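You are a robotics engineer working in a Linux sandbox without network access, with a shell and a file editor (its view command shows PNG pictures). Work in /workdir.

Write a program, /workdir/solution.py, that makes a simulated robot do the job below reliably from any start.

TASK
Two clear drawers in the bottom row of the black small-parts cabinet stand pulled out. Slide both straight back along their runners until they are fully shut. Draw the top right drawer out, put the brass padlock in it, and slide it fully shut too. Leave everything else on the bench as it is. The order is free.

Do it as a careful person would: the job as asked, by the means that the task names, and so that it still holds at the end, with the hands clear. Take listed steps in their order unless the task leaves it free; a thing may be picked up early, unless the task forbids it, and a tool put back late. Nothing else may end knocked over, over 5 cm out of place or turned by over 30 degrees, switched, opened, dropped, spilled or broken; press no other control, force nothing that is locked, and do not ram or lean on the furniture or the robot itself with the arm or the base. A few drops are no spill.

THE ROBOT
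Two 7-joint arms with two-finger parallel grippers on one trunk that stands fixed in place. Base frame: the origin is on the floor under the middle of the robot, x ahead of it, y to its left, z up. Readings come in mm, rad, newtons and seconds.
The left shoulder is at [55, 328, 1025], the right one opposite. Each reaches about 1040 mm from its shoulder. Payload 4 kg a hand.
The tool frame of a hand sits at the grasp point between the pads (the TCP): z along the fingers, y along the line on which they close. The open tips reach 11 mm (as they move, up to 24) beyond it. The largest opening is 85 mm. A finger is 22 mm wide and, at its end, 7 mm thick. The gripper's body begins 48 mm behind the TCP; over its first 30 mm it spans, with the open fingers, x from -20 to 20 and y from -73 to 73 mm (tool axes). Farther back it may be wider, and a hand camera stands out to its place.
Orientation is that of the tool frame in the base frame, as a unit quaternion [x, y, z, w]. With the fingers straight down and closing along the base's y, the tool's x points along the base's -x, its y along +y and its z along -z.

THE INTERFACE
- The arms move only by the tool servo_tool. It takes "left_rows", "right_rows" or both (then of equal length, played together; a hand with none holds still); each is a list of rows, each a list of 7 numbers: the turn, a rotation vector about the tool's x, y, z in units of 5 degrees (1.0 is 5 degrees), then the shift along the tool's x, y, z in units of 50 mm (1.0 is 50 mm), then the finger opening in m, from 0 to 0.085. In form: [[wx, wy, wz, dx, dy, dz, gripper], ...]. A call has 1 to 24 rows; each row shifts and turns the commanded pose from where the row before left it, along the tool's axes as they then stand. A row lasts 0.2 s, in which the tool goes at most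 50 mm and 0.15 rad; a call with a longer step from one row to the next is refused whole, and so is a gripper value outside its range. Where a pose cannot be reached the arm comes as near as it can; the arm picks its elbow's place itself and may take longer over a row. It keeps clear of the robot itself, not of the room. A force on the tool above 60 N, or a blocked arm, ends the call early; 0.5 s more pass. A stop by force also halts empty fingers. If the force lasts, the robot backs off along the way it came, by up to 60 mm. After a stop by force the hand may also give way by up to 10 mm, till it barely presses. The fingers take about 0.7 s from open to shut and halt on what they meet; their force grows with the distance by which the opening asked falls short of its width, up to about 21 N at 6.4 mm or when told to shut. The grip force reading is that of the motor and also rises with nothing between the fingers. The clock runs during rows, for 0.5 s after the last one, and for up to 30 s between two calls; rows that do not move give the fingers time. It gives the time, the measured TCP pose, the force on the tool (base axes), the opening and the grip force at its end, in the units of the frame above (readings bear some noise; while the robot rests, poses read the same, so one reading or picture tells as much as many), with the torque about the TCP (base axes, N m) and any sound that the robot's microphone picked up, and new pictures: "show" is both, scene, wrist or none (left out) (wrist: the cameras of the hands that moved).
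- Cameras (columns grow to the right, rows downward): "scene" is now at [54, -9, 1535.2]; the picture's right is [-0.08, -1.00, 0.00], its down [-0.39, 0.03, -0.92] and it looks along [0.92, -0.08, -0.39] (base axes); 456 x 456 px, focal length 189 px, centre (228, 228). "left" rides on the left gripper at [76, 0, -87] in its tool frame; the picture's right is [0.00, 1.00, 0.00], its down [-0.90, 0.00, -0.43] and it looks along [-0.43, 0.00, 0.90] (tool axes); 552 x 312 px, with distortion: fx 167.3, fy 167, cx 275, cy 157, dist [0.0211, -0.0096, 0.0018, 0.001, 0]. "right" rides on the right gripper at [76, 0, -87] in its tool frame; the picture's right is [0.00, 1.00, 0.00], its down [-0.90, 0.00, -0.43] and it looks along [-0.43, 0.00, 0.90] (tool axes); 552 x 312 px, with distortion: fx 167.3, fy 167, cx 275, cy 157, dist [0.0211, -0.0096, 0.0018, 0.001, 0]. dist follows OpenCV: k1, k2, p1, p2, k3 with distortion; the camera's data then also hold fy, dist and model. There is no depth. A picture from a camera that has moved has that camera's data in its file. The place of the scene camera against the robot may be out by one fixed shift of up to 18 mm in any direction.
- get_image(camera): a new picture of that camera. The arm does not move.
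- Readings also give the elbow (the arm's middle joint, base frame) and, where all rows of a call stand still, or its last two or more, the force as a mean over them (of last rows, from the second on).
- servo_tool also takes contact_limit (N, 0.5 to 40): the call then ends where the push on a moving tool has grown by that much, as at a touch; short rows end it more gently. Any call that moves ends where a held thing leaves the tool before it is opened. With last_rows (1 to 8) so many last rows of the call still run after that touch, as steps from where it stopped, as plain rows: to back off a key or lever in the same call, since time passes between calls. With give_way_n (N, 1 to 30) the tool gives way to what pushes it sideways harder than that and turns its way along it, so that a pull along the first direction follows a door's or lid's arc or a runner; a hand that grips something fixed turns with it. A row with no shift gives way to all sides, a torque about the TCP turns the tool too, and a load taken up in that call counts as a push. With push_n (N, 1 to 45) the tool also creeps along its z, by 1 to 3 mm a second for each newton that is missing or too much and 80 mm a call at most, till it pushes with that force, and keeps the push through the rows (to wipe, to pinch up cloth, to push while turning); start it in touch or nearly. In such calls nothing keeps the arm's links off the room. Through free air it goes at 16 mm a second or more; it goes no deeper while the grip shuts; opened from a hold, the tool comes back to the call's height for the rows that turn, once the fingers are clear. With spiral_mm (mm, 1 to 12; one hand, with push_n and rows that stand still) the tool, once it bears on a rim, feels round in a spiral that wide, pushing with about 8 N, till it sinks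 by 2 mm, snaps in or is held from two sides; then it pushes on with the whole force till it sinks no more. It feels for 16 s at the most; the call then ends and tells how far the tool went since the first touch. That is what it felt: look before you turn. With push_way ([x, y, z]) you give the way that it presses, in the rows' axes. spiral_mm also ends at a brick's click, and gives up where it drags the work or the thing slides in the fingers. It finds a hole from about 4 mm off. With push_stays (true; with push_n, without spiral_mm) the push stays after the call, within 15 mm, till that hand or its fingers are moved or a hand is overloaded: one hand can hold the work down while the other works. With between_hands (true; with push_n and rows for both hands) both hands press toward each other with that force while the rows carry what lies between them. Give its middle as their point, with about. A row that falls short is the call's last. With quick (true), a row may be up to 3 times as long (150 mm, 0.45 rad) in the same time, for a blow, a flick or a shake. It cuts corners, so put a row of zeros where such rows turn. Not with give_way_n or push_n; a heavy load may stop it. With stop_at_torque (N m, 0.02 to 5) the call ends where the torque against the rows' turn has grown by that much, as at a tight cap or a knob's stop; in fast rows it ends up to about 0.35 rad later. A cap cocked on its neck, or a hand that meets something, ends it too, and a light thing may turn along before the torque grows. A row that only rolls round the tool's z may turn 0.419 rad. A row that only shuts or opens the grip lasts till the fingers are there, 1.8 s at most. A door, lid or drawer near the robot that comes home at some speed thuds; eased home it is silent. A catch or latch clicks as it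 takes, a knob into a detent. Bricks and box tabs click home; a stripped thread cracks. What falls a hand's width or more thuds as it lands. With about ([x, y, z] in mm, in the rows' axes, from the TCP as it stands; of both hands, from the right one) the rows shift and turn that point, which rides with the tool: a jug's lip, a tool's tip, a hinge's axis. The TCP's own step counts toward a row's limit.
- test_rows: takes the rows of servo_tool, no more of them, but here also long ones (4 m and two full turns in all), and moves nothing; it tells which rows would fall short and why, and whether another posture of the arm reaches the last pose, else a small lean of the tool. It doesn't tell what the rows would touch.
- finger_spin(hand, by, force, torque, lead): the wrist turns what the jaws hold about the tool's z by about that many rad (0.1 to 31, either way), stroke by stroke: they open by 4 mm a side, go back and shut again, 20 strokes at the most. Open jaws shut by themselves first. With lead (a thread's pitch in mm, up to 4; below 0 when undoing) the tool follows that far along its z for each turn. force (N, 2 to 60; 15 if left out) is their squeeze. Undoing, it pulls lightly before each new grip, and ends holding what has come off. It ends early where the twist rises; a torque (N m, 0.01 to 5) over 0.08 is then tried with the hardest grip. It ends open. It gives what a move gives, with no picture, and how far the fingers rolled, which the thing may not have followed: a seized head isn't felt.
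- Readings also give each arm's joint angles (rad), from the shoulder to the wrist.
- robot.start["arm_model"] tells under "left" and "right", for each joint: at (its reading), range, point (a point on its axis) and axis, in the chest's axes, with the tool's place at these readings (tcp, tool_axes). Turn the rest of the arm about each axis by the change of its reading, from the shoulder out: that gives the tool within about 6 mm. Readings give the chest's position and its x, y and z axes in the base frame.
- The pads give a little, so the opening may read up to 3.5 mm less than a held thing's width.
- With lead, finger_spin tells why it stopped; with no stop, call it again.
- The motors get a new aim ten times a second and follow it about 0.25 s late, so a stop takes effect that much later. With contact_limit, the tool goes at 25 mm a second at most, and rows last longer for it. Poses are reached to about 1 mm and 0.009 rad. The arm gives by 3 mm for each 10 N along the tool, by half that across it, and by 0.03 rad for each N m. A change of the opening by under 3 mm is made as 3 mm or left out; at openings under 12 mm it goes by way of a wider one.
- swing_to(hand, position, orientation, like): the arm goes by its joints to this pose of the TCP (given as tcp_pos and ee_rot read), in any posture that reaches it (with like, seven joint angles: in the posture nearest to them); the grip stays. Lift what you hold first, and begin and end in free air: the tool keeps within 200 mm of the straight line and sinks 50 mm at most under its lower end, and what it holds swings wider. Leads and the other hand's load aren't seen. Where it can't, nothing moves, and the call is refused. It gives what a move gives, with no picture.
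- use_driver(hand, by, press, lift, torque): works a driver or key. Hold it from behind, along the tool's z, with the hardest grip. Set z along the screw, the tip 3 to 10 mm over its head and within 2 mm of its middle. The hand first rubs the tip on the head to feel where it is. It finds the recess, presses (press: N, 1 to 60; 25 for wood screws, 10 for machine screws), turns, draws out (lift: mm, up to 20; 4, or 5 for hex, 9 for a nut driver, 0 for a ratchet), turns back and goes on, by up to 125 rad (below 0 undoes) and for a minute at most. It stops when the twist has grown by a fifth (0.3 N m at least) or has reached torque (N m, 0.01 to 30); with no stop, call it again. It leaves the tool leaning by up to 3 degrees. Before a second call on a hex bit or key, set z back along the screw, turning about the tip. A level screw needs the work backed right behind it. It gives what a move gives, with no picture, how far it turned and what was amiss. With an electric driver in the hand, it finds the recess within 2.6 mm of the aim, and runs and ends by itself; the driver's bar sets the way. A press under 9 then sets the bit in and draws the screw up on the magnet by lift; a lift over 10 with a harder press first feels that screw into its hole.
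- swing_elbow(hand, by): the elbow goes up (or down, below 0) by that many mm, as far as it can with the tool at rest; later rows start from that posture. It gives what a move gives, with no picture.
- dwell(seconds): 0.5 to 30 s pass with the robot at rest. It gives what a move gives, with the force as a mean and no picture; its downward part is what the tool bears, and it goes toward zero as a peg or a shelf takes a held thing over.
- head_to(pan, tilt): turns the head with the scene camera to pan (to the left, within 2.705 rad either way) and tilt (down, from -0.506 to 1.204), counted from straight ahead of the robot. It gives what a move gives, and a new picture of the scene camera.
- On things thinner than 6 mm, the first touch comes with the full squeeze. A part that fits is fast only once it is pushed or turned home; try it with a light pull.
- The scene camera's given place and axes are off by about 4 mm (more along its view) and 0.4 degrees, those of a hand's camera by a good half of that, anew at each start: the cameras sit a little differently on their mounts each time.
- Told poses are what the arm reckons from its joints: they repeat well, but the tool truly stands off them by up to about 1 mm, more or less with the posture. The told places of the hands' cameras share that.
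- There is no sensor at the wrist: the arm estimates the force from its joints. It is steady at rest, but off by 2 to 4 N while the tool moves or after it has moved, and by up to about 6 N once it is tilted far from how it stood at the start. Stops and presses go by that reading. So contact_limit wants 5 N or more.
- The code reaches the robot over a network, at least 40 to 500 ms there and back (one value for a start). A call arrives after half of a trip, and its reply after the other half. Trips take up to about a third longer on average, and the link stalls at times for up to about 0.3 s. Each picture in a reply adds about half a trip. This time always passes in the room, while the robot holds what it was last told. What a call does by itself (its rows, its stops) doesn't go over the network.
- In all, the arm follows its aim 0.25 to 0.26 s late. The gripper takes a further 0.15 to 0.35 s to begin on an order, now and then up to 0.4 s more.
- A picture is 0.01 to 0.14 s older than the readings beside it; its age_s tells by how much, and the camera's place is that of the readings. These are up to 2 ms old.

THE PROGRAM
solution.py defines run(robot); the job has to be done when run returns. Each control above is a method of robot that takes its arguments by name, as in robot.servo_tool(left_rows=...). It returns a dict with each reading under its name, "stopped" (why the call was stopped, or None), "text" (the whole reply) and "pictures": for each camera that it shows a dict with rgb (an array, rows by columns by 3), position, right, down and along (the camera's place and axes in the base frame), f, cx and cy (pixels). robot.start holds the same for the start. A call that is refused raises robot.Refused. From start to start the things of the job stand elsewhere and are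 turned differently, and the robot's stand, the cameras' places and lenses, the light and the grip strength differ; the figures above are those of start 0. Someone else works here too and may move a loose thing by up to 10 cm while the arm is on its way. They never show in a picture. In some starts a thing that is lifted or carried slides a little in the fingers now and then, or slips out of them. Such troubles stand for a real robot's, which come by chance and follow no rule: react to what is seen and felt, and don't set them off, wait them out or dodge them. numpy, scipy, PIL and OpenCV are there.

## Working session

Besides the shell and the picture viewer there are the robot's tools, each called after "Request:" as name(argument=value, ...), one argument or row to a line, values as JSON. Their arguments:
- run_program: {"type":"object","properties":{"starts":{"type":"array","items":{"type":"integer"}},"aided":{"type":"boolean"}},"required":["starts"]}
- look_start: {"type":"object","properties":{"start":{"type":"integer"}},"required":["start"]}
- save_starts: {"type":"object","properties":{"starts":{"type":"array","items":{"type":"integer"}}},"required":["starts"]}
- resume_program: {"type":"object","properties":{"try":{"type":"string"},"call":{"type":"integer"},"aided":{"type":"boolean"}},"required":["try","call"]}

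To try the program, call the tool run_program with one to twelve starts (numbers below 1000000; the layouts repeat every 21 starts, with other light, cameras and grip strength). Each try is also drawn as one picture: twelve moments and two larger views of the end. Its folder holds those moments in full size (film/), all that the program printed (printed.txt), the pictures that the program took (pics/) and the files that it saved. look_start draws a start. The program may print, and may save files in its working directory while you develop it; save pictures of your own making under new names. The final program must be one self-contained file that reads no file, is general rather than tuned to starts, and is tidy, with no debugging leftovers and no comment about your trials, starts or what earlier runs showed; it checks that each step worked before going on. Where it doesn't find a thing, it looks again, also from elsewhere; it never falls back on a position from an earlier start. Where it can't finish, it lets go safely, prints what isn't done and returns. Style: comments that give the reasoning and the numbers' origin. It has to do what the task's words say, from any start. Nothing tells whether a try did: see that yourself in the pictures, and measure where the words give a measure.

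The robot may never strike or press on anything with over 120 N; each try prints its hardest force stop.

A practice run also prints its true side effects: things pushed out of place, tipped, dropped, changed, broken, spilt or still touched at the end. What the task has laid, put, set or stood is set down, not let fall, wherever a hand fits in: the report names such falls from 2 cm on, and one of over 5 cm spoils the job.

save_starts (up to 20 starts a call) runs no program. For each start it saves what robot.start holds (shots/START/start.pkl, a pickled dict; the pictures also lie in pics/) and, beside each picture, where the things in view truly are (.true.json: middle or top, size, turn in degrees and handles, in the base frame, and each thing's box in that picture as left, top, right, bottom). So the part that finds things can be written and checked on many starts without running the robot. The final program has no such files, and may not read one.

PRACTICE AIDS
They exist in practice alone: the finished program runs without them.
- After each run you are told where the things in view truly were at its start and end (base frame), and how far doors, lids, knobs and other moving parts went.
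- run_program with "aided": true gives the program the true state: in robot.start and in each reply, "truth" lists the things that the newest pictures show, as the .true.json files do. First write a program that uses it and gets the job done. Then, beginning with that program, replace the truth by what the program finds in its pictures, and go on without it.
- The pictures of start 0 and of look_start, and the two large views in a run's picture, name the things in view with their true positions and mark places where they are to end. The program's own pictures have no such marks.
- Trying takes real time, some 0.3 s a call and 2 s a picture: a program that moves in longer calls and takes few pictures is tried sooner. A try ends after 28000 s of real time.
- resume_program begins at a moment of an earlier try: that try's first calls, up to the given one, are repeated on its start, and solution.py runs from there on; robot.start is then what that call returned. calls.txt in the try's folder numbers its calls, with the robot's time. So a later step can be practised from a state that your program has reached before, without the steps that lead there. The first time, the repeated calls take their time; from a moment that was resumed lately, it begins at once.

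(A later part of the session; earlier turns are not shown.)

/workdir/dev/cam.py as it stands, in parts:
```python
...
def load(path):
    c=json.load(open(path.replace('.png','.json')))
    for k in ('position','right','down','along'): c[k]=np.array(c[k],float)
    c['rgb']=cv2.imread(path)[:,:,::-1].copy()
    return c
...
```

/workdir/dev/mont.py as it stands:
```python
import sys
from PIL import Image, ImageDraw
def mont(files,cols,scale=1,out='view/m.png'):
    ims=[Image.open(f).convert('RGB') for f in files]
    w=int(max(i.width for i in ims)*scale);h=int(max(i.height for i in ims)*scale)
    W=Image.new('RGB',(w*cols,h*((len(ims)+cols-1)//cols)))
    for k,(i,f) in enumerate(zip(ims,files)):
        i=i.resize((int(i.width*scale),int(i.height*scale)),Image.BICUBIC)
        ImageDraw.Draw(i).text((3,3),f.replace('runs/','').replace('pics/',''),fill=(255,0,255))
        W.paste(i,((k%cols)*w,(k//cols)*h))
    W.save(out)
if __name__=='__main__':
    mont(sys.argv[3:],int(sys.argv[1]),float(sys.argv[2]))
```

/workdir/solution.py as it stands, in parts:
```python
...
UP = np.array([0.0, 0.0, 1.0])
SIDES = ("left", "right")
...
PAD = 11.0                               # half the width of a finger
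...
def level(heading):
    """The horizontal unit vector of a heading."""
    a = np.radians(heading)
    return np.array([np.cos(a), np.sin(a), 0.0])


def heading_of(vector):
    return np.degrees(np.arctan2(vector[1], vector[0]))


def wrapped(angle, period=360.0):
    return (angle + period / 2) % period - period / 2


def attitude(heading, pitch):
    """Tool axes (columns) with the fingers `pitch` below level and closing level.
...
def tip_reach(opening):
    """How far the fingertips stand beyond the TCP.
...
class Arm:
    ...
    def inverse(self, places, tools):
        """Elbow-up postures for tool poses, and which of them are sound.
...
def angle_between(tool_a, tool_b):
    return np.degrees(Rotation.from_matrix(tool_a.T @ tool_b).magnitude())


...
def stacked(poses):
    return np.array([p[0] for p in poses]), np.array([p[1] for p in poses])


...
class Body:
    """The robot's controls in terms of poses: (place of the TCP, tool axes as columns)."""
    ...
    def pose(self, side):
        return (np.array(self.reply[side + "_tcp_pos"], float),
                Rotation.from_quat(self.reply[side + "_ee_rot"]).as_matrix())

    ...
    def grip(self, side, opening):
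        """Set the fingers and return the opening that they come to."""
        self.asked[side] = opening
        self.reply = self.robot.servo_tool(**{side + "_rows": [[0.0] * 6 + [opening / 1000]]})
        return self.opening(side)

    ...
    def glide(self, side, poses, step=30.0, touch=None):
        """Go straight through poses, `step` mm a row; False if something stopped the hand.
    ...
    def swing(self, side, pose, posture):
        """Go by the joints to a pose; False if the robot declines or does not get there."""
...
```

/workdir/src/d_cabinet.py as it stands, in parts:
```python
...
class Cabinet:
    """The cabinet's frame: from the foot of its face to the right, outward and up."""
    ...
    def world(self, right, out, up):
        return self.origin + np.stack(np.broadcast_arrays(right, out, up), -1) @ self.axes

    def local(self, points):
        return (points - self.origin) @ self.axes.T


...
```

View /workdir/view/m.png

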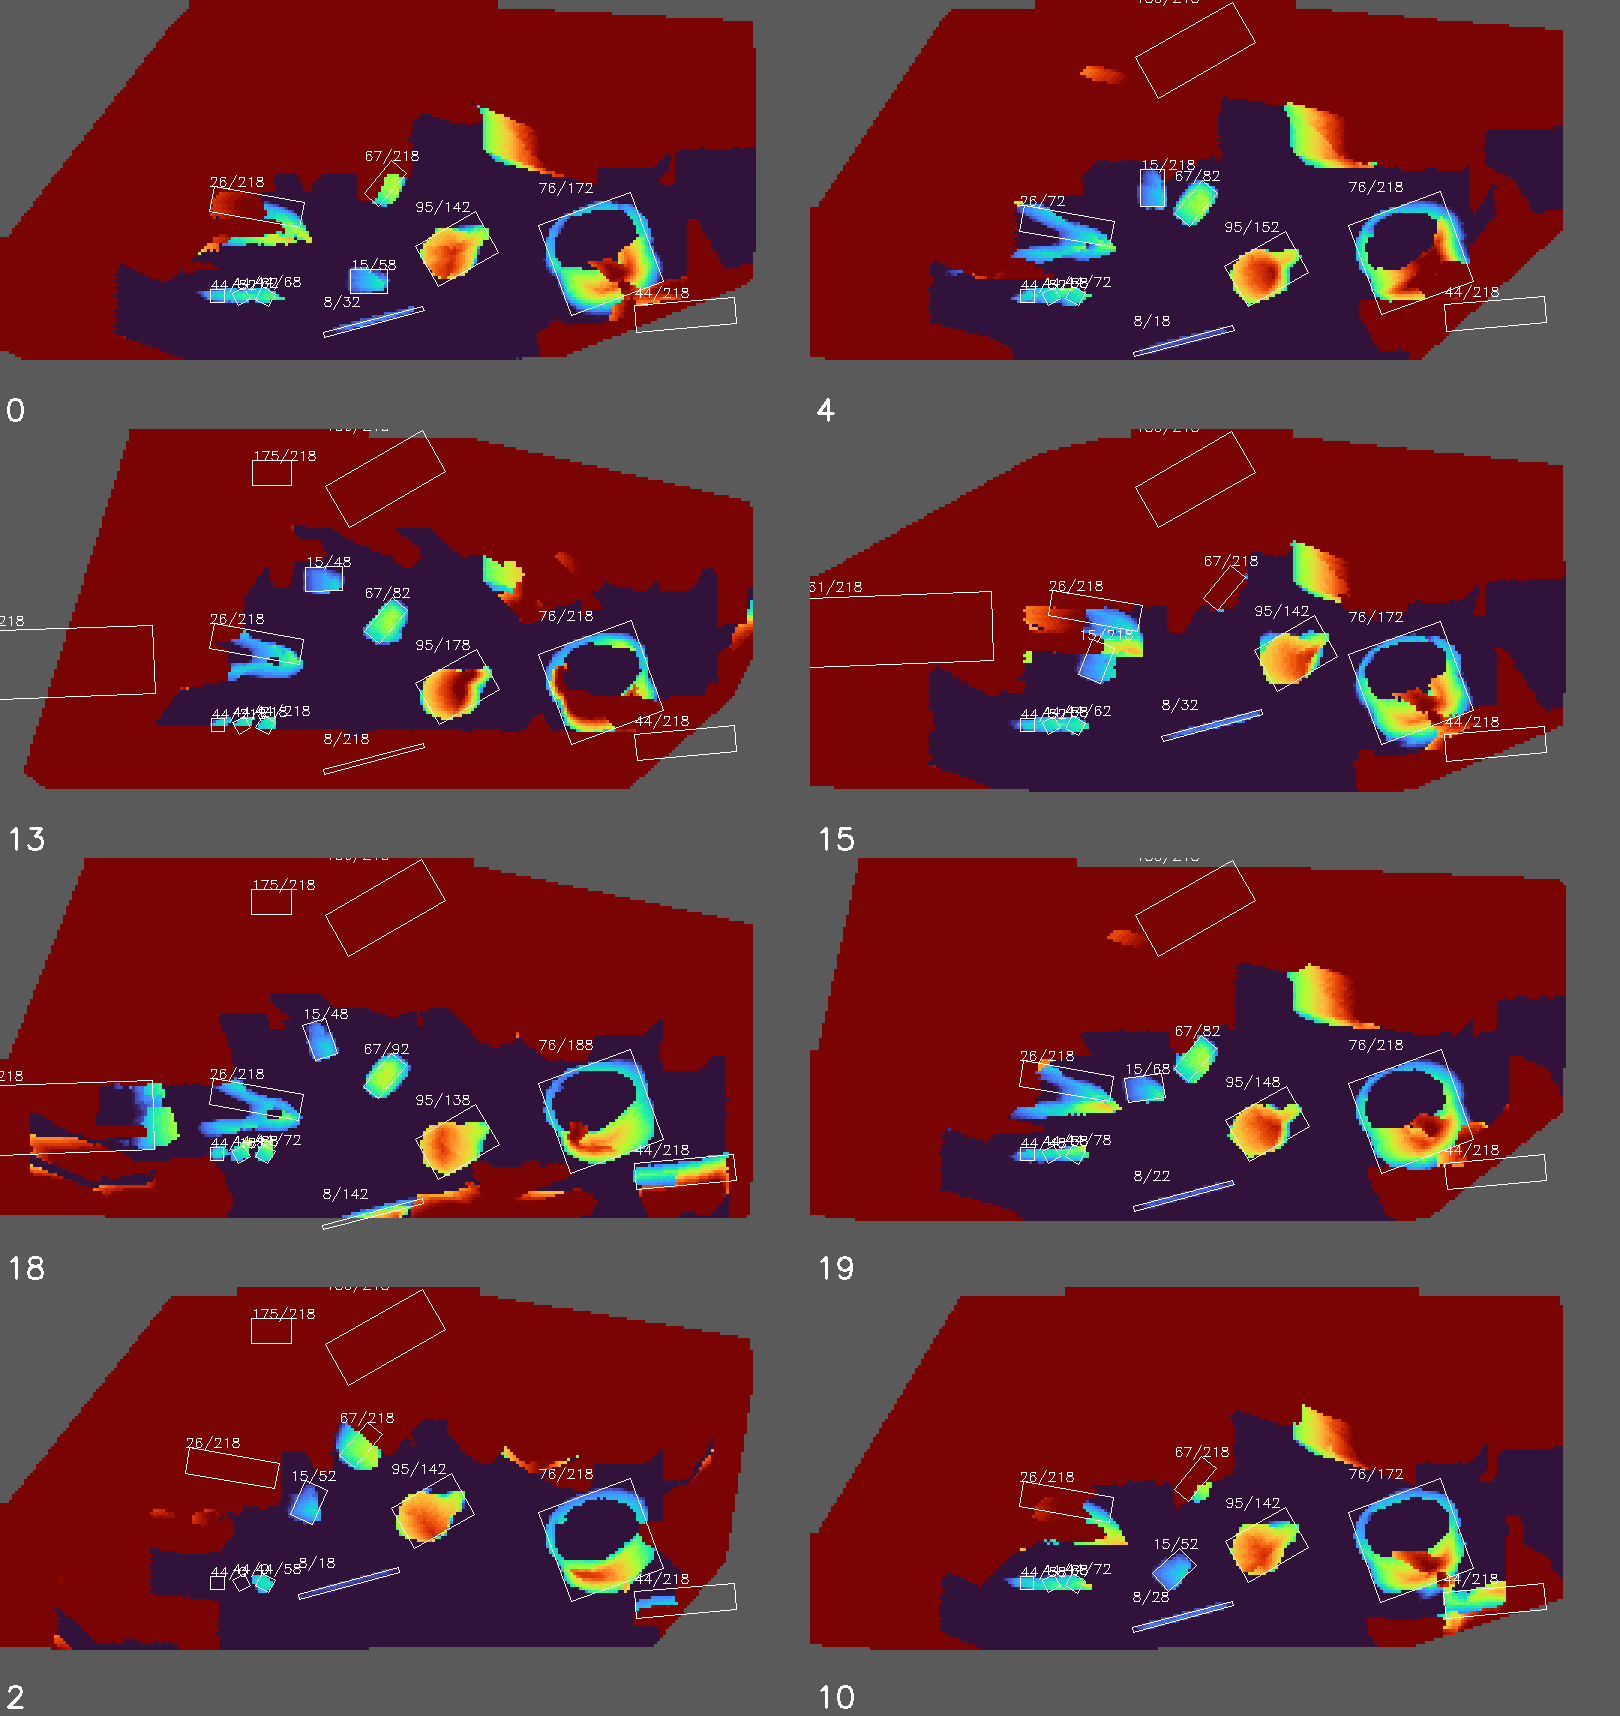

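```bash
cd /workdir; cat > dev/exp_common.py <<'E'

class X:
    def __init__(self,robot):
        self.robot=robot; self.b=Body(robot); self.T={}
        self.see(robot.start)
    def see(self,rep):
        for t in rep.get('truth',[]): self.T[t['name']]=t
    def pic(self,c):
        rep=self.robot.get_image(camera=c); self.see(rep); return rep
    def go(self,side,pose):
        q,ok=self.b.arms[side].inverse(*stacked([pose]))
        r=bool(ok[0]) and self.b.swing(side,pose,q[0])
        if not r: print('GO FAILED',side,pose[0],ok,self.b.reply['stopped'])
        return r
    def home(self,side): return self.go(side,(np.array([430,300*(1 if side=='left' else -1),1370.]),attitude(0,30)))
    def cab(self):
        tr=self.T['top right fixings cabinet drawer']; a=np.array(tr['axis'],float); a/=np.linalg.norm(a); r=np.cross(UP,a)
        O=np.array(tr['handles'][0])-a*(9+tr['now'])-r*145.5; O[2]=880
        return Cabinet(O,heading_of(-a))
    def lock(self):
        t=self.T['padlock']; d=level(t['yaw']+90); c=np.array(t['centre'],float)-13*d; c[2]=880
        return c,t['yaw']+90
    def st(self,side,tag=''):
        r=self.b.reply
        print(tag,'t',r['time'],'tcp',self.b.pose(side)[0],'w',r[side+'_gripper_width'],'F',r[side+'_contact_force'],'stop',r['stopped'],[l for l in r['text'].split('\n') if 'sound' in l.lower() or 'heard' in l.lower()])
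def tip_pose(tip,R,w): return tip-R[:,2]*tip_reach(w),R
np.set_printoptions(precision=1,suppress=True,linewidth=170)
E
cat > dev/exp1.py <<'E'

def run(robot):
    x=X(robot); b=x.b
    for s in SIDES: x.home(s)
    for s in SIDES: x.pic(s)
    K=x.cab()
    # push the bottom drawers
    s='right'; b.grip(s,0)
    for col,p in ((1,40),(0,30)):
        R=attitude(K.heading,p)
        x.go(s,tip_pose(K.world(COLUMNS[col],150,200),R,0))
        print(b.glide(s,[tip_pose(K.world(COLUMNS[col],145,46),R,0)]))
        x.pic(s)
        print(b.glide(s,[tip_pose(K.world(COLUMNS[col],0,46),R,0)],step=10,touch=8)); x.st(s,'pushed')
        pl,RR=b.pose(s); print('tip',K.local(pl+RR[:,2]*tip_reach(0))); x.pic(s)
        b.glide(s,[(pl-R[:,2]*120,R)]); x.pic(s)
        print([(k[:14],t['now']) for k,t in x.T.items() if k.startswith('bottom')])
    b.grip(s,75)
    R=attitude(K.heading,10)
    x.go(s,tip_pose(K.world(COLUMNS[3],100,263),R,75))
    b.glide(s,[tip_pose(K.world(COLUMNS[3],9,263),R,75)],step=15)
    print('tab',b.grip(s,45))
    pl,_=b.pose(s); b.glide(s,[(pl+K.axes[1]*135,R)],step=10,touch=8); x.st(s,'pulled')
    b.grip(s,75); pl,_=b.pose(s); b.glide(s,[(pl+K.axes[1]*40,R)]); x.home(s)
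    x.pic('left'); print(x.T['padlock'])
E
cat src/*.py dev/exp_common.py dev/exp1.py > solution.py; python -c "
import json
for s in (1,5,6,7,18,20):
    d=json.load(open(f'shots/{s}/pics/000_scene.true.json'))
    d=d if isinstance(d,list) else d.get('things',d)
    print(s,[(t['centre'],t['yaw']) for t in d if t['name']=='padlock'])
"
```

```text
1 [([654.0, 254.0, 887.0], 38.0)]
5 [([638.0, 92.0, 887.0], 90.0)]
6 [([677.0, 339.0, 887.0], -81.0)]
7 [([599.0, 463.0, 887.0], -147.0)]
18 [([789.0, 288.0, 887.0], -71.0)]
20 [([673.0, 210.0, 887.0], -138.0)]
```

Request:
run_program(
  starts=[1],
  aided=true,
)

```text
start 1: the program ran to its end; ended at 76 s after 28 calls; force stops 0; side effects: none; picture: runs/009_start1/film.png
truly, at the start (base frame, mm): bottom left fixings cabinet drawer middle [908.0, -35.0, 909.0], slid to 100.0 (shut 0.0, open 125.0); bottom second fixings cabinet drawer middle [908.0, -132.0, 909.0], slid to 100.0 (shut 0.0, open 125.0); top right fixings cabinet drawer middle [1008.0, -326.0, 1128.0], slid to 0.0 (shut 0.0, open 125.0); padlock middle [654.0, 254.0, 887.0], turned 38.0 degrees; top right fixings cabinet drawer inside top [1010.0, -326.0, 1111.0], turned -90.0 degrees; torch middle [568.0, -320.0, 902.0], turned -85.0 degrees; seventeen millimetre socket middle [598.0, 380.0, 902.0], turned 60.0 degrees; thirteen millimetre socket middle [598.0, 420.0, 902.0], turned 30.0 degrees; pencil middle [564.0, 200.0, 884.0], turned -75.0 degrees; eight millimetre socket middle [598.0, 460.0, 902.0], turned 0.0 degrees; safety goggles middle [669.0, -179.0, 917.0], turned -70.0 degrees
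truly, at the end (base frame, mm): bottom left fixings cabinet drawer middle [1008.0, -34.0, 909.0], slid to -0.0 (shut 0.0, open 125.0); bottom second fixings cabinet drawer middle [1008.0, -132.0, 909.0], slid to -0.0 (shut 0.0, open 125.0); top right fixings cabinet drawer middle [883.0, -326.0, 1128.0], slid to 124.8 (shut 0.0, open 125.0); padlock middle [654.0, 254.0, 887.0], turned 38.0 degrees; top right fixings cabinet drawer inside top [885.0, -326.0, 1111.0], turned -90.0 degrees
truly, parts that move: bottom left fixings cabinet drawer slides from 0 (shut) to 125 (open) mm: 100 at the start, -0 to 100 on the way, -0 at the end; bottom second fixings cabinet drawer slides from 0 (shut) to 125 (open) mm: 100 at the start, -0 to 100 on the way, -0 at the end; top right fixings cabinet drawer slides from 0 (shut) to 125 (open) mm: 0 at the start, 0 to 124.8 on the way, 124.8 at the end; top second fixings cabinet drawer slides from 0 (shut) to 125 (open) mm: 0 at the start, 0 to 0 on the way, 0 at the end; second second fixings cabinet drawer slides from 0 (shut) to 125 (open) mm: 0 at the start, 0 to 0 on the way, 0 at the end; top left fixings cabinet drawer slides from 0 (shut) to 125 (open) mm: 0 at the start, 0 to 0 on the way, 0 at the end; top third fixings cabinet drawer slides from 0 (shut) to 125 (open) mm: 0 at the start, 0 to 0 on the way, 0 at the end; second left fixings cabinet drawer slides from 0 (shut) to 125 (open) mm: 0 at the start, 0 to 0 on the way, 0 at the end
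True
False
pushed t 32.5 tcp [ 901.1 -133.5  941.9] w 0.0 F [-2.0, 1.8, 0.9] stop stopped in row 15 (right hand): the force on the tool changed by as much as was asked; the commanded pose now lies on the row's line, as far along as the tool got ['heard: click']
tip [-46.9  14.4  46.3]
[('bottom left fi', 100.0), ('bottom second ', -0.0), ('bottom third f', 0.0)]
True
False
pushed t 46.2 tcp [896.1 -34.9 934.6] w 0.0 F [-2.7, 0.9, 0.5] stop stopped in row 15 (right hand): the force on the tool changed by as much as was asked; the commanded pose now lies on the row's line, as far along as the tool got ['heard: click']
tip [-145.5   16.9   42.5]
[('bottom left fi', -0.0), ('bottom second ', -0.0), ('bottom third f', 0.0)]
tab 55.7
pulled t 66.4 tcp [ 785.3 -326.6 1145.7] w 55.7 F [1.0, 2.1, 0.4] stop stopped in row 14 (right hand): the force on the tool changed by as much as was asked; the commanded pose now lies on the row's line, as far along as the tool got []
{'name': 'padlock', 'centre': [654.0, 254.0, 887.0], 'size': [40.0, 62.0, 15.0], 'yaw': 38.0, 'tilt': 0, 'foot_top_z': [880.0, 895.0]}
```

```bash
cd /workdir; cat runs/009_start1/calls.txt | cut -c1-170; ls runs/009_start1/pics; python dev/mont.py 3 1 $(ls runs/009_start1/pics/*right.png | tail -6)
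```

```text
1 8.0 s swing_to
2 17.0 s swing_to
3 17.3 s get_image
4 17.7 s get_image
5 20.0 s servo_tool
6 23.4 s swing_to
7 25.6 s servo_tool
8 25.8 s get_image
9 32.5 s servo_tool
10 32.8 s get_image
11 34.6 s servo_tool
12 35.0 s get_image
13 37.4 s swing_to
14 39.4 s servo_tool
15 39.7 s get_image
16 46.2 s servo_tool
17 46.5 s get_image
18 48.4 s servo_tool
19 48.7 s get_image
20 50.7 s servo_tool
21 56.3 s swing_to
22 58.5 s servo_tool
23 60.1 s servo_tool
24 66.4 s servo_tool
25 68.7 s servo_tool
26 70.0 s servo_tool
27 75.4 s swing_to
28 75.7 s get_image
000_left.json
000_left.png
000_right.json
000_right.png
000_scene.json
000_scene.png
005_left.json
005_left.png
006_right.json
006_right.png
011_right.json
011_right.png
014_right.json
014_right.png
016_right.json
016_right.png
020_right.json
020_right.png
023_right.json
023_right.png
025_right.json
025_right.png
037_left.json
037_left.png
```

View /workdir/view/m.png

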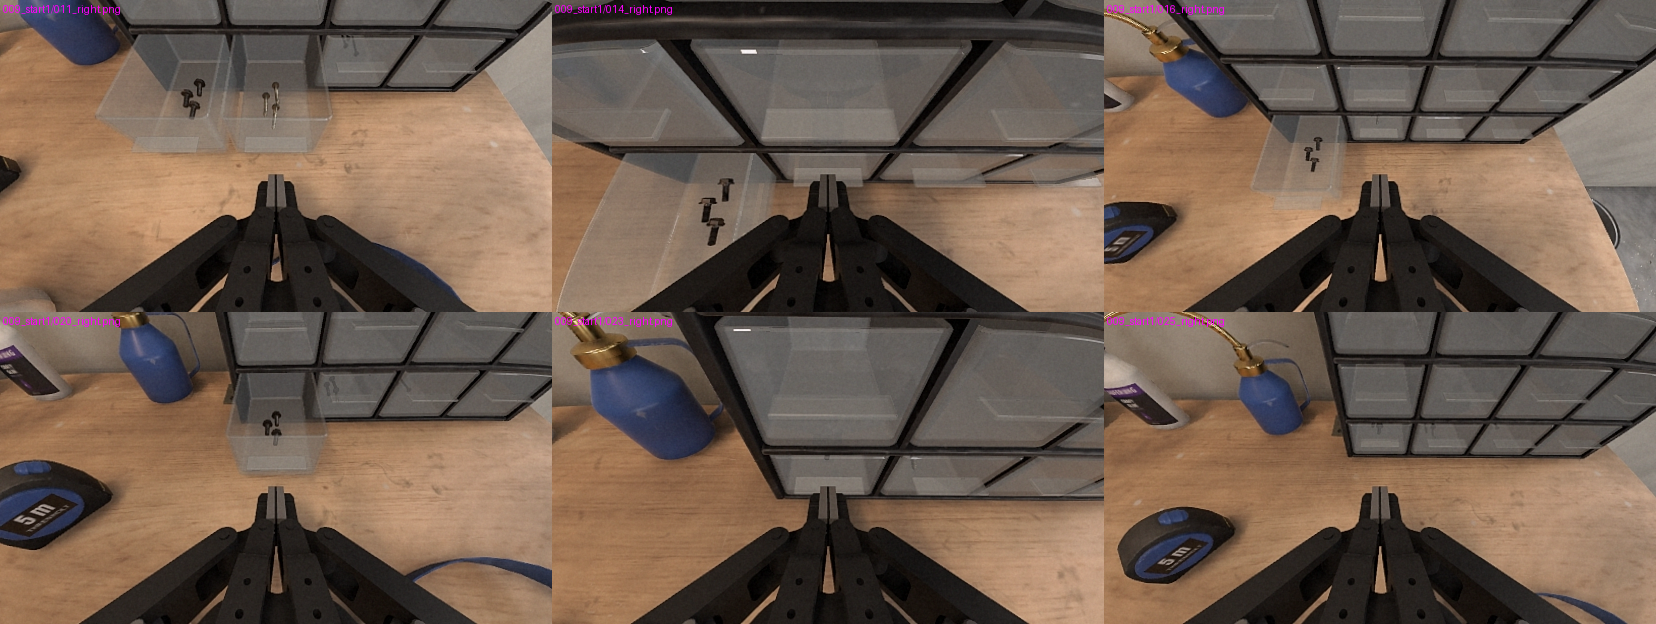

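```bash
cd /workdir; python -c "
import json
d=json.load(open('runs/009_start1/pics/037_left.true.json')) if __import__('os').path.exists('runs/009_start1/pics/037_left.true.json') else json.load(open('shots/1/pics/000_scene.true.json'))
d=d if isinstance(d,list) else d.get('things',d)
print([(t['name'],t['centre']) for t in d if 'size' in t and 'centre' in t])
"
cat > dev/exp2.py <<'E'

def grasp_pose(c,h,p,w,ahead=0.,lift=2.):
    R=attitude(h,p)
    # lowest corner 'lift' above the bench; middle of the tip 'ahead' of c
    tip=c+level(h)*ahead+UP*(lift+PAD*abs(np.cos(np.radians(p))))
    return tip_pose(tip,R,w)
def run(robot):
    x=X(robot); b=x.b
    x.pic('left'); x.pic('right')
    def trial(s,h,p,w,ahead,open_,to,h2):
        c,d=x.lock(); print('--- lock',c,d,'grasp heading',h,'pitch',p)
        g=grasp_pose(c,h,p,w,ahead)
        b.grip(s,open_)
        x.go(s,(g[0]+UP*170,g[1])); x.pic(s)
        print(b.glide(s,[(g[0]+UP*20,g[1])]), b.pose(s)[0]-g[0],angle_between(b.pose(s)[1],g[1]))
        print(b.glide(s,[g],step=5,touch=6), b.pose(s)[0]-g[0],angle_between(b.pose(s)[1],g[1]))
        print('w',b.grip(s,0)); x.pic(s); x.st(s,'gripped'); print(x.T['padlock'])
        b.glide(s,[(g[0]+UP*40,g[1])],step=10); x.pic(s); x.st(s,'lifted'); print(x.T['padlock'])
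        e=grasp_pose(to,h2,p,w,ahead)
        b.glide(s,[(e[0]+UP*40,e[1])],step=15); x.pic(s); x.st(s,'carried'); print(x.T['padlock'])
        b.glide(s,[(e[0]-UP*3,e[1])],step=5,touch=5); x.st(s,'down'); print(b.pose(s)[0]-e[0])
        b.grip(s,open_); b.glide(s,[(e[0]+UP*170,e[1])]); x.pic(s); print(x.T['padlock'])
    c,d=x.lock()
    trial('left',wrapped(d-90),30,62,6,85,c+13*level(d),0) if False else None
    # across the length
    cc=x.lock; 
    x.lock=lambda:(cc()[0]+13*level(cc()[1]),cc()[1])
    trial('left',38,30,62,6,85,np.array([670.,230,880]),-45)
    x.lock=cc
    c,d=x.lock()
    trial('left',wrapped(d,180)-40,30,40,6,75,c,wrapped(d,180)-40)
    c,d=x.lock()
    trial('left',wrapped(d,180)-25,30,40,6,75,c,wrapped(d,180)-25)
E
cat src/*.py dev/exp_common.py dev/exp2.py > solution.py
```

```text
[('padlock', [654.0, 254.0, 887.0]), ('torch', [568.0, -320.0, 902.0]), ('seventeen millimetre socket', [598.0, 380.0, 902.0]), ('thirteen millimetre socket', [598.0, 420.0, 902.0]), ('pencil', [564.0, 200.0, 884.0]), ('eight millimetre socket', [598.0, 460.0, 902.0]), ('safety goggles', [669.0, -179.0, 917.0])]
```

Request:
resume_program(
  try="009_start1",
  call=27,
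  aided=true,
)

```text
start 1: the program ran to its end; ended at 160 s after 47 calls; force stops 0; side effects: none; picture: runs/010_start1/film.png
truly, at the start (base frame, mm): bottom left fixings cabinet drawer middle [908.0, -35.0, 909.0], slid to 100.0 (shut 0.0, open 125.0); bottom second fixings cabinet drawer middle [908.0, -132.0, 909.0], slid to 100.0 (shut 0.0, open 125.0); top right fixings cabinet drawer middle [1008.0, -326.0, 1128.0], slid to 0.0 (shut 0.0, open 125.0); padlock middle [654.0, 254.0, 887.0], turned 38.0 degrees; top right fixings cabinet drawer inside top [1010.0, -326.0, 1111.0], turned -90.0 degrees; torch middle [568.0, -320.0, 902.0], turned -85.0 degrees; seventeen millimetre socket middle [598.0, 380.0, 902.0], turned 60.0 degrees; thirteen millimetre socket middle [598.0, 420.0, 902.0], turned 30.0 degrees; pencil middle [564.0, 200.0, 884.0], turned -75.0 degrees; eight millimetre socket middle [598.0, 460.0, 902.0], turned 0.0 degrees; safety goggles middle [669.0, -179.0, 917.0], turned -70.0 degrees
truly, at the end (base frame, mm): bottom left fixings cabinet drawer middle [1008.0, -34.0, 909.0], slid to -0.0 (shut 0.0, open 125.0); bottom second fixings cabinet drawer middle [1008.0, -132.0, 909.0], slid to -0.0 (shut 0.0, open 125.0); top right fixings cabinet drawer middle [883.0, -326.0, 1128.0], slid to 124.8 (shut 0.0, open 125.0); padlock middle [682.0, 232.0, 887.0], turned -63.0 degrees; top right fixings cabinet drawer inside top [885.0, -326.0, 1111.0], turned -90.0 degrees; pencil middle [564.0, 200.0, 884.0], turned -75.0 degrees; mug middle [684.0, 61.0, 927.0], turned -60.0 degrees; tape measure middle [794.0, 180.0, 913.0], turned -40.0 degrees; seventeen millimetre socket middle [598.0, 380.0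, 902.0], turned 60.0 degrees; thirteen millimetre socket middle [598.0, 420.0, 902.0], turned 30.0 degrees; spring clamp middle [755.0, 395.0, 892.0], turned -100.0 degrees; eight millimetre socket middle [598.0, 460.0, 902.0], turned 0.0 degrees; oil can middle [1008.0, 180.0, 973.0], turned -60.0 degrees; right side bench drawer middle [708.0, -22.0, 741.0], slid to 0.0 (shut 0.0, open 385.0); glue bottle middle [1018.0, 370.0, 967.0], turned -90.0 degrees; right tool box catch middle [807.0, 608.0, 1000.0], turned to 0.0 degrees (shut 0.0, open 80.0)
truly, parts that move: bottom left fixings cabinet drawer slides from 0 (shut) to 125 (open) mm: 100 at the start, -0 to 100 on the way, -0 at the end; bottom second fixings cabinet drawer slides from 0 (shut) to 125 (open) mm: 100 at the start, -0 to 100 on the way, -0 at the end; top right fixings cabinet drawer slides from 0 (shut) to 125 (open) mm: 0 at the start, 0 to 124.8 on the way, 124.8 at the end; top second fixings cabinet drawer slides from 0 (shut) to 125 (open) mm: 0 at the start, 0 to 0 on the way, 0 at the end; second second fixings cabinet drawer slides from 0 (shut) to 125 (open) mm: 0 at the start, 0 to 0 on the way, 0 at the end; top left fixings cabinet drawer slides from 0 (shut) to 125 (open) mm: 0 at the start, 0 to 0 on the way, 0 at the end; top third fixings cabinet drawer slides from 0 (shut) to 125 (open) mm: 0 at the start, 0 to 0 on the way, 0 at the end; second left fixings cabinet drawer slides from 0 (shut) to 125 (open) mm: 0 at the start, 0 to 0 on the way, 0 at the end
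ame': 'padlock', 'centre': [669.0, 230.0, 887.0], 'size': [40.0, 62.0, 15.0], 'yaw': -45.0, 'tilt': 0, 'foot_top_z': [880.0, 895.0]}
--- lock [659.8 220.8 880. ] 45.0 grasp heading 5.0 pitch 30
True [-0.8 -0.4 19.6] 0.11285114661705353
True [-0.2  1.1  0.9] 0.21715046576084077
w 53.6
gripped t 122.7 tcp [645.8 220.6 903.5] w 53.6 F [-0.6, -1.9, -1.0] stop None []
{'name': 'padlock', 'centre': [669.0, 232.0, 887.0], 'size': [40.0, 62.0, 15.0], 'yaw': -44.0, 'tilt': 0, 'foot_top_z': [880.0, 895.0]}
lifted t 124.8 tcp [646.8 219.5 943.1] w 53.6 F [-1.8, 0.6, -2.3] stop None []
{'name': 'padlock', 'centre': [670.0, 231.0, 927.0], 'size': [40.0, 62.0, 15.0], 'yaw': -44.0, 'tilt': 1, 'foot_top_z': [919.0, 935.0]}
carried t 126.3 tcp [645.6 219.3 942.5] w 53.6 F [-0.9, 0.0, -1.9] stop None []
{'name': 'padlock', 'centre': [669.0, 230.0, 927.0], 'size': [40.0, 62.0, 15.0], 'yaw': -44.0, 'tilt': 0, 'foot_top_z': [919.0, 934.0]}
down t 129.6 tcp [647.3 219.7 903.3] w 53.6 F [-1.7, -0.6, 1.3] stop stopped in row 9 (left hand): the force on the tool changed by as much as was asked; the commanded pose now lies on the row's line, as far along as the tool got []
[1.  0.1 0.5]
{'name': 'padlock', 'centre': [671.0, 231.0, 887.0], 'size': [40.0, 62.0, 15.0], 'yaw': -44.0, 'tilt': 0, 'foot_top_z': [880.0, 895.0]}
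--- lock [662.  221.6 880. ] 46.0 grasp heading 21.0 pitch 30
True [ 0.5 -1.1 19.8] 0.35573985650940904
True [0.1 0.3 0.8] 0.3367795410567635
w 41.6
gripped t 149.3 tcp [649.5 217.2 904.1] w 41.6 F [-2.0, 0.0, 4.0] stop None []
{'name': 'padlock', 'centre': [681.0, 233.0, 888.0], 'size': [40.0, 62.0, 15.0], 'yaw': -62.0, 'tilt': 0, 'foot_top_z': [880.0, 895.0]}
lifted t 151.3 tcp [649.  216.6 941.9] w 41.6 F [-1.5, -0.9, -1.6] stop None []
{'name': 'padlock', 'centre': [680.0, 233.0, 925.0], 'size': [40.0, 62.0, 15.0], 'yaw': -62.0, 'tilt': 1, 'foot_top_z': [917.0, 933.0]}
carried t 152.8 tcp [648.8 217.1 943.8] w 41.6 F [-2.5, -0.5, -1.9] stop None []
{'name': 'padlock', 'centre': [681.0, 233.0, 927.0], 'size': [40.0, 62.0, 15.0], 'yaw': -62.0, 'tilt': 1, 'foot_top_z': [919.0, 935.0]}
down t 156.1 tcp [651.1 216.6 904.2] w 41.6 F [-0.8, -1.7, -0.6] stop stopped in row 9 (left hand): the force on the tool changed by as much as was asked; the commanded pose now lies on the row's line, as far along as the tool got []
[ 1.8 -0.2  1.4]
{'name': 'padlock', 'centre': [682.0, 232.0, 887.0], 'size': [40.0, 62.0, 15.0], 'yaw': -63.0, 'tilt': 0, 'foot_top_z': [880.0, 895.0]}
```

```bash
cd /workdir; head -22 runs/010_start1/printed.txt | cut -c1-190; python dev/mont.py 3 1 $(ls runs/010_start1/pics/*left.png | tail -15 | sed -n '1p;2p;3p;6p;7p;8p;11p;12p;15p')
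```

```text
--- lock [654. 254. 880.] 128.0 grasp heading 38 pitch 30
True [-0.3 -0.5 19.1] 0.13343642275027032
True [0.2 0.2 0.1] 0.1164176995289519
w 61.9
gripped t 89.5 tcp [646.4 247.6 901.5] w 61.9 F [-2.0, -0.8, -0.1] stop None []
{'name': 'padlock', 'centre': [654.0, 254.0, 887.0], 'size': [40.0, 62.0, 15.0], 'yaw': 38.0, 'tilt': 0, 'foot_top_z': [880.0, 895.0]}
lifted t 91.5 tcp [645.6 248.6 940.9] w 61.9 F [-0.4, -0.7, 0.2] stop None []
{'name': 'padlock', 'centre': [653.0, 255.0, 927.0], 'size': [40.0, 62.0, 15.0], 'yaw': 38.0, 'tilt': 0, 'foot_top_z': [919.0, 934.0]}
carried t 96.2 tcp [663.  236.4 940.1] w 61.9 F [-1.9, -0.9, -3.4] stop None []
{'name': 'padlock', 'centre': [670.0, 229.0, 926.0], 'size': [40.0, 62.0, 15.0], 'yaw': -45.0, 'tilt': 0, 'foot_top_z': [918.0, 934.0]}
down t 99.5 tcp [662.8 236.4 902.1] w 61.9 F [-1.5, 0.8, -0.2] stop stopped in row 9 (left hand): the force on the tool changed by as much as was asked; the commanded pose now lies on the ro
[-0.1 -0.7  1.3]
{'name': 'padlock', 'centre': [669.0, 230.0, 887.0], 'size': [40.0, 62.0, 15.0], 'yaw': -45.0, 'tilt': 0, 'foot_top_z': [880.0, 895.0]}
--- lock [659.8 220.8 880. ] 45.0 grasp heading 5.0 pitch 30
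True [-0.8 -0.4 19.6] 0.11285114661705353
True [-0.2  1.1  0.9] 0.21715046576084077
w 53.6
gripped t 122.7 tcp [645.8 220.6 903.5] w 53.6 F [-0.6, -1.9, -1.0] stop None []
{'name': 'padlock', 'centre': [669.0, 232.0, 887.0], 'size': [40.0, 62.0, 15.0], 'yaw': -44.0, 'tilt': 0, 'foot_top_z': [880.0, 895.0]}
lifted t 124.8 tcp [646.8 219.5 943.1] w 53.6 F [-1.8, 0.6, -2.3] stop None []
{'name': 'padlock', 'centre': [670.0, 231.0, 927.0], 'size': [40.0, 62.0, 15.0], 'yaw': -44.0, 'tilt': 1, 'foot_top_z': [919.0, 935.0]}
carried t 126.3 tcp [645.6 219.3 942.5] w 53.6 F [-0.9, 0.0, -1.9] stop None []
```

View /workdir/view/m.png

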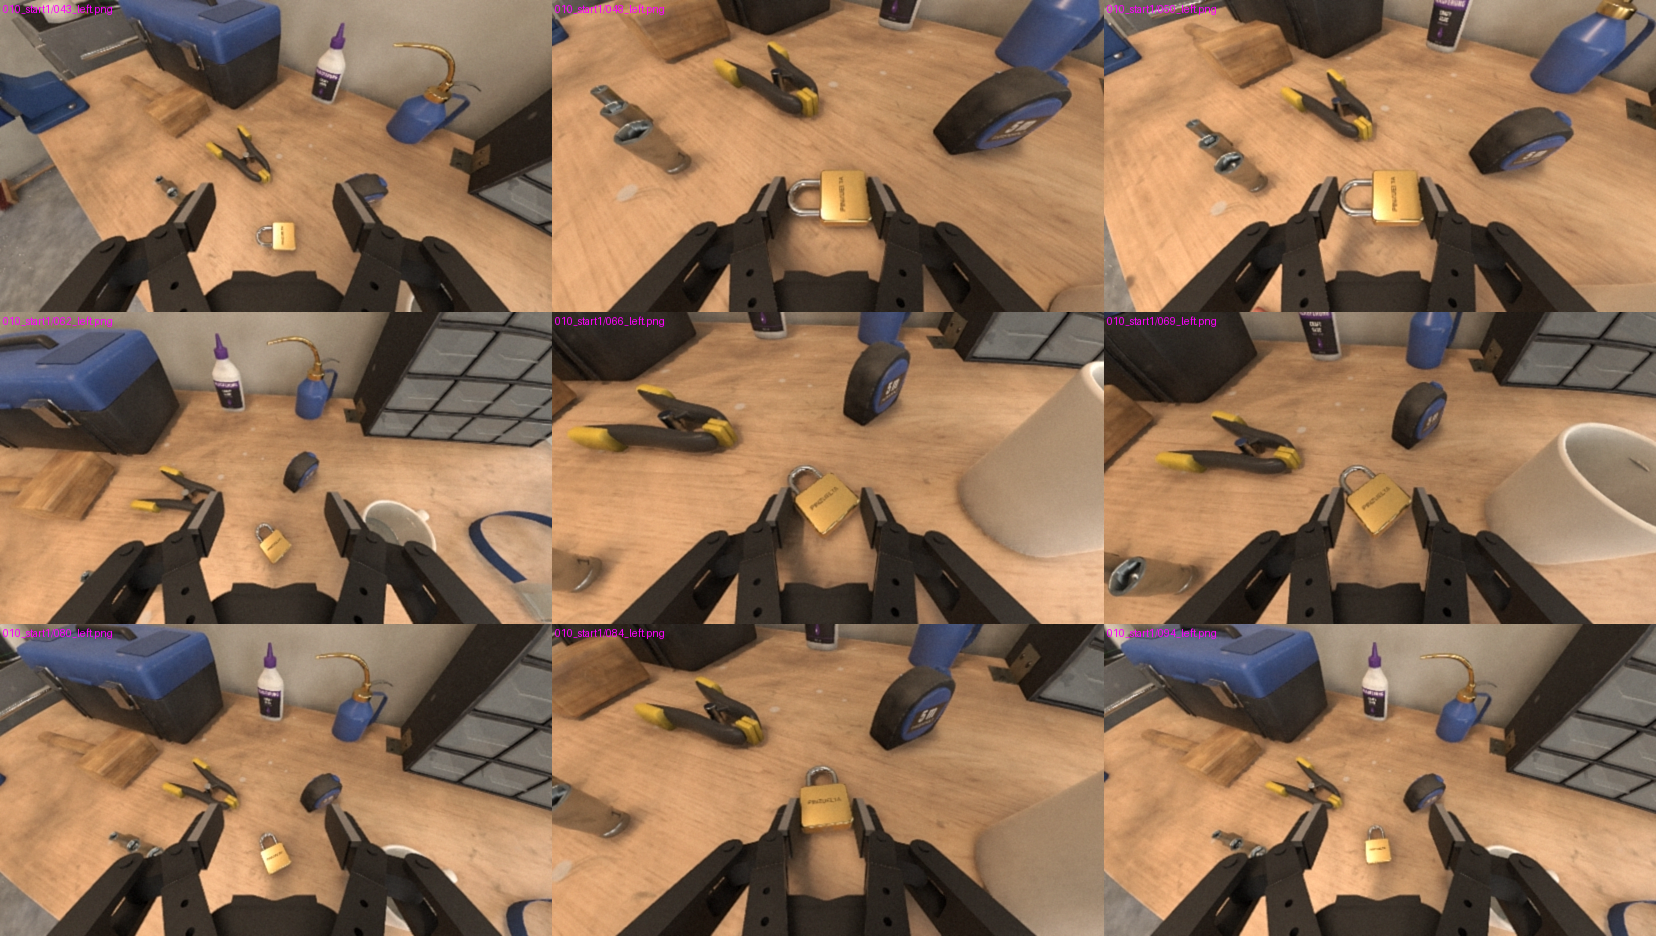

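```bash
cd /workdir; cat >> dev/exp_common.py <<'E'
def grasp_pose(c,h,p,w,ahead=0.,lift=2.):
    R=attitude(h,p)
    tip=c+level(h)*ahead+UP*(lift+PAD*abs(np.cos(np.radians(p))))
    return tip_pose(tip,R,w)
E
cat > dev/exp2.py <<'E'

def run(robot):
    x=X(robot); b=x.b
    x.pic('left'); x.pic('right'); K=x.cab()
    s='left'
    c,d=x.lock(); g=grasp_pose(c,d,70,40,4)
    x.go(s,(g[0]+UP*150,g[1])); b.grip(s,65); b.glide(s,[(g[0]+UP*20,g[1])]); b.glide(s,[g],step=5,touch=6)
    print(b.grip(s,0)); e=grasp_pose(np.array([565.,-20,880]),20,70,40,4)
    print(b.glide(s,[(g[0]+UP*40,g[1]),(g[0]+[-100,-30,40],g[1]),(e[0]+UP*40,e[1])],step=20))
    b.glide(s,[(e[0]-UP*3,e[1])],step=5,touch=5); b.grip(s,65); b.glide(s,[(e[0]+UP*170,e[1])]); x.pic(s); x.home(s)
    s='right'
    c,d=x.lock(); print(c,d); g=grasp_pose(c,d,95,40,14)
    x.go(s,(g[0]+UP*150,g[1])); b.grip(s,65); b.glide(s,[(g[0]+UP*20,g[1])]); x.pic(s); b.glide(s,[g],step=5,touch=6)
    print(b.grip(s,0)); x.pic(s)
    R=attitude(K.heading,50)
    over=tip_pose(K.world(COLUMNS[3],75,289+30),attitude(K.heading,46),40)
    print(b.glide(s,[(g[0]+UP*150,g[1]),(over[0]+K.axes[1]*150,over[1]),over],step=20)); x.pic(s); x.st(s,'over'); print(x.T['padlock'])
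E
cat src/*.py dev/exp_common.py dev/exp2.py > solution.py
```

```text
(no output)
```

Request:
resume_program(
  try="010_start1",
  call=74,
  aided=true,
)

```text
start 1: the program ran to its end; ended at 207 s after 22 calls; force stops 0; side effects: padlock is still touched; picture: runs/011_start1/film.png
truly, at the start (base frame, mm): bottom left fixings cabinet drawer middle [908.0, -35.0, 909.0], slid to 100.0 (shut 0.0, open 125.0); bottom second fixings cabinet drawer middle [908.0, -132.0, 909.0], slid to 100.0 (shut 0.0, open 125.0); top right fixings cabinet drawer middle [1008.0, -326.0, 1128.0], slid to 0.0 (shut 0.0, open 125.0); padlock middle [654.0, 254.0, 887.0], turned 38.0 degrees; top right fixings cabinet drawer inside top [1010.0, -326.0, 1111.0], turned -90.0 degrees; torch middle [568.0, -320.0, 902.0], turned -85.0 degrees; seventeen millimetre socket middle [598.0, 380.0, 902.0], turned 60.0 degrees; thirteen millimetre socket middle [598.0, 420.0, 902.0], turned 30.0 degrees; pencil middle [564.0, 200.0, 884.0], turned -75.0 degrees; eight millimetre socket middle [598.0, 460.0, 902.0], turned 0.0 degrees; safety goggles middle [669.0, -179.0, 917.0], turned -70.0 degrees
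truly, at the end (base frame, mm): bottom left fixings cabinet drawer middle [1008.0, -34.0, 909.0], slid to -0.0 (shut 0.0, open 125.0); bottom second fixings cabinet drawer middle [1008.0, -132.0, 909.0], slid to -0.0 (shut 0.0, open 125.0); top right fixings cabinet drawer middle [883.0, -326.0, 1128.0], slid to 124.8 (shut 0.0, open 125.0); padlock middle [854.0, -325.0, 1201.0], turned -90.0 degrees; top right fixings cabinet drawer inside top [885.0, -326.0, 1111.0], turned -90.0 degrees; top third fixings cabinet drawer middle [1008.0, -228.0, 1128.0], slid to 0.0 (shut 0.0, open 125.0); folding rule middle [1013.0, -180.0, 1197.0], turned -92.0 degrees; second right fixings cabinet drawer middle [1008.0, -326.0, 1055.0], slid to 0.0 (shut 0.0, open 125.0); second third fixings cabinet drawer middle [1008.0, -228.0, 1055.0], slid to 0.0 (shut 0.0, open 125.0); top second fixings cabinet drawer middle [1008.0, -132.0, 1128.0], slid to 0.0 (shut 0.0, open 125.0); third right fixings cabinet drawer middle [1008.0, -326.0, 982.0], slid to 0.0 (shut 0.0, open 125.0); second second fixings cabinet drawer middle [1008.0, -132.0, 1055.0], slid to 0.0 (shut 0.0, open 125.0); third third fixings cabinet drawer middle [1008.0, -228.0, 982.0], slid to 0.0 (shut 0.0, open 125.0); third second fixings cabinet drawer middle [1008.0, -132.0, 982.0], slid to 0.0 (shut 0.0, open 125.0); top left fixings cabinet drawer middle [1008.0, -34.0, 1128.0], slid to 0.0 (shut 0.0, open 125.0); bottom right fixings cabinet drawer middle [1008.0, -326.0, 909.0], slid to 0.0 (shut 0.0, open 125.0)
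truly, parts that move: bottom left fixings cabinet drawer slides from 0 (shut) to 125 (open) mm: 100 at the start, -0 to 100 on the way, -0 at the end; bottom second fixings cabinet drawer slides from 0 (shut) to 125 (open) mm: 100 at the start, -0 to 100 on the way, -0 at the end; top right fixings cabinet drawer slides from 0 (shut) to 125 (open) mm: 0 at the start, 0 to 124.8 on the way, 124.8 at the end; right tool box catch turns from 0 (shut) to 80 (open) degrees: 0 at the start, 0 to 0 on the way, 0 at the end; right side bench drawer slides from 0 (shut) to 385 (open) mm: 0 at the start, 0 to 0 on the way, 0 at the end; third left fixings cabinet drawer slides from 0 (shut) to 125 (open) mm: 0 at the start, 0 to 0 on the way, 0 at the end; second left fixings cabinet drawer slides from 0 (shut) to 125 (open) mm: 0 at the start, 0 to 0 on the way, 0 at the end; third second fixings cabinet drawer slides from 0 (shut) to 125 (open) mm: 0 at the start, 0 to 0 on the way, 0 at the end
40.1
True
[564.8 -19.4 880. ] 20.0
GO FAILED right [ 579.8  -14.  1055.5] [False] None
40.1
True
over t 206.1 tcp [ 842.2 -325.9 1214.5] w 40.1 F [-1.5, 1.2, -1.6] stop None []
{'name': 'padlock', 'centre': [854.0, -325.0, 1201.0], 'size': [40.0, 62.0, 15.0], 'yaw': -90.0, 'tilt': 49, 'foot_top_z': [1172.0, 1229.0]}
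```

```bash
cd /workdir; tail -3 runs/010_start1/calls.txt; ls runs | tail -2;  tail -3 runs/011_start1/calls.txt
```

```text
72 157.5 s servo_tool
73 159.4 s servo_tool
74 159.7 s get_image
010_start1
011_start1
94 203.1 s servo_tool
95 206.1 s servo_tool
96 206.4 s get_image
```

```bash
cd /workdir; cat > dev/exp2.py <<'E'

def run(robot):
    x=X(robot); b=x.b; s='right'; b.asked[s]=0
    x.pic(s); K=x.cab()
    R=attitude(K.heading,50)
    b.glide(s,[tip_pose(K.world(COLUMNS[3],60,231+55),R,40)],step=8); x.pic(s); print(x.T['padlock'])
    b.grip(s,50); robot.dwell(seconds=1); x.pic(s); print(x.T['padlock'])
    b.glide(s,[tip_pose(K.world(COLUMNS[3],90,340),attitude(K.heading,42),40)])
E
cat src/*.py dev/exp_common.py dev/exp2.py > solution.py
```

```text
(no output)
```

Request:
resume_program(
  try="011_start1",
  call=96,
  aided=true,
)

```text
start 1: the program ran to its end; ended at 216 s after 7 calls; force stops 0; side effects: none; picture: runs/012_start1/film.png
truly, at the start (base frame, mm): bottom left fixings cabinet drawer middle [908.0, -35.0, 909.0], slid to 100.0 (shut 0.0, open 125.0); bottom second fixings cabinet drawer middle [908.0, -132.0, 909.0], slid to 100.0 (shut 0.0, open 125.0); top right fixings cabinet drawer middle [1008.0, -326.0, 1128.0], slid to 0.0 (shut 0.0, open 125.0); padlock middle [654.0, 254.0, 887.0], turned 38.0 degrees; top right fixings cabinet drawer inside top [1010.0, -326.0, 1111.0], turned -90.0 degrees; torch middle [568.0, -320.0, 902.0], turned -85.0 degrees; seventeen millimetre socket middle [598.0, 380.0, 902.0], turned 60.0 degrees; thirteen millimetre socket middle [598.0, 420.0, 902.0], turned 30.0 degrees; pencil middle [564.0, 200.0, 884.0], turned -75.0 degrees; eight millimetre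 socket middle [598.0, 460.0, 902.0], turned 0.0 degrees; safety goggles middle [669.0, -179.0, 917.0], turned -70.0 degrees
truly, at the end (base frame, mm): bottom left fixings cabinet drawer middle [1008.0, -34.0, 909.0], slid to -0.0 (shut 0.0, open 125.0); bottom second fixings cabinet drawer middle [1008.0, -132.0, 909.0], slid to -0.0 (shut 0.0, open 125.0); top right fixings cabinet drawer middle [895.0, -326.0, 1128.0], slid to 113.1 (shut 0.0, open 125.0); padlock middle [937.0, -325.0, 1118.0], turned -90.0 degrees; top right fixings cabinet drawer inside top [896.0, -326.0, 1111.0], turned -90.0 degrees; top third fixings cabinet drawer middle [1008.0, -228.0, 1128.0], slid to 0.0 (shut 0.0, open 125.0); folding rule middle [1013.0, -180.0, 1197.0], turned -92.0 degrees; second right fixings cabinet drawer middle [1008.0, -326.0, 1055.0], slid to 0.0 (shut 0.0, open 125.0); second third fixings cabinet drawer middle [1008.0, -228.0, 1055.0], slid to 0.0 (shut 0.0, open 125.0); top second fixings cabinet drawer middle [1008.0, -132.0, 1128.0], slid to 0.0 (shut 0.0, open 125.0); third right fixings cabinet drawer middle [1008.0, -326.0, 982.0], slid to 0.0 (shut 0.0, open 125.0); second second fixings cabinet drawer middle [1008.0, -132.0, 1055.0], slid to 0.0 (shut 0.0, open 125.0); third third fixings cabinet drawer middle [1008.0, -228.0, 982.0], slid to 0.0 (shut 0.0, open 125.0); top left fixings cabinet drawer middle [1008.0, -34.0, 1128.0], slid to 0.0 (shut 0.0, open 125.0); third second fixings cabinet drawer middle [1008.0, -132.0, 982.0], slid to 0.0 (shut 0.0, open 125.0); bottom right fixings cabinet drawer middle [1008.0, -326.0, 909.0], slid to 0.0 (shut 0.0, open 125.0)
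truly, parts that move: bottom left fixings cabinet drawer slides from 0 (shut) to 125 (open) mm: 100 at the start, -0 to 100 on the way, -0 at the end; bottom second fixings cabinet drawer slides from 0 (shut) to 125 (open) mm: 100 at the start, -0 to 100 on the way, -0 at the end; top right fixings cabinet drawer slides from 0 (shut) to 125 (open) mm: 0 at the start, 0 to 124.8 on the way, 113.1 at the end; right side bench drawer slides from 0 (shut) to 385 (open) mm: 0 at the start, 0 to 0 on the way, 0 at the end; right tool box catch turns from 0 (shut) to 80 (open) degrees: 0 at the start, 0 to 0 on the way, 0 at the end; third left fixings cabinet drawer slides from 0 (shut) to 125 (open) mm: 0 at the start, 0 to 0 on the way, 0 at the end; second left fixings cabinet drawer slides from 0 (shut) to 125 (open) mm: 0 at the start, 0 to 0 on the way, 0 at the end; top third fixings cabinet drawer slides from 0 (shut) to 125 (open) mm: 0 at the start, 0 to 0 on the way, 0 at the end
{'name': 'padlock', 'centre': [871.0, -324.0, 1169.0], 'size': [40.0, 62.0, 15.0], 'yaw': -90.0, 'tilt': 48, 'foot_top_z': [1140.0, 1197.0]}
{'name': 'padlock', 'centre': [937.0, -325.0, 1118.0], 'size': [40.0, 62.0, 15.0], 'yaw': -90.0, 'tilt': 0, 'foot_top_z': [1111.0, 1126.0]}
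```

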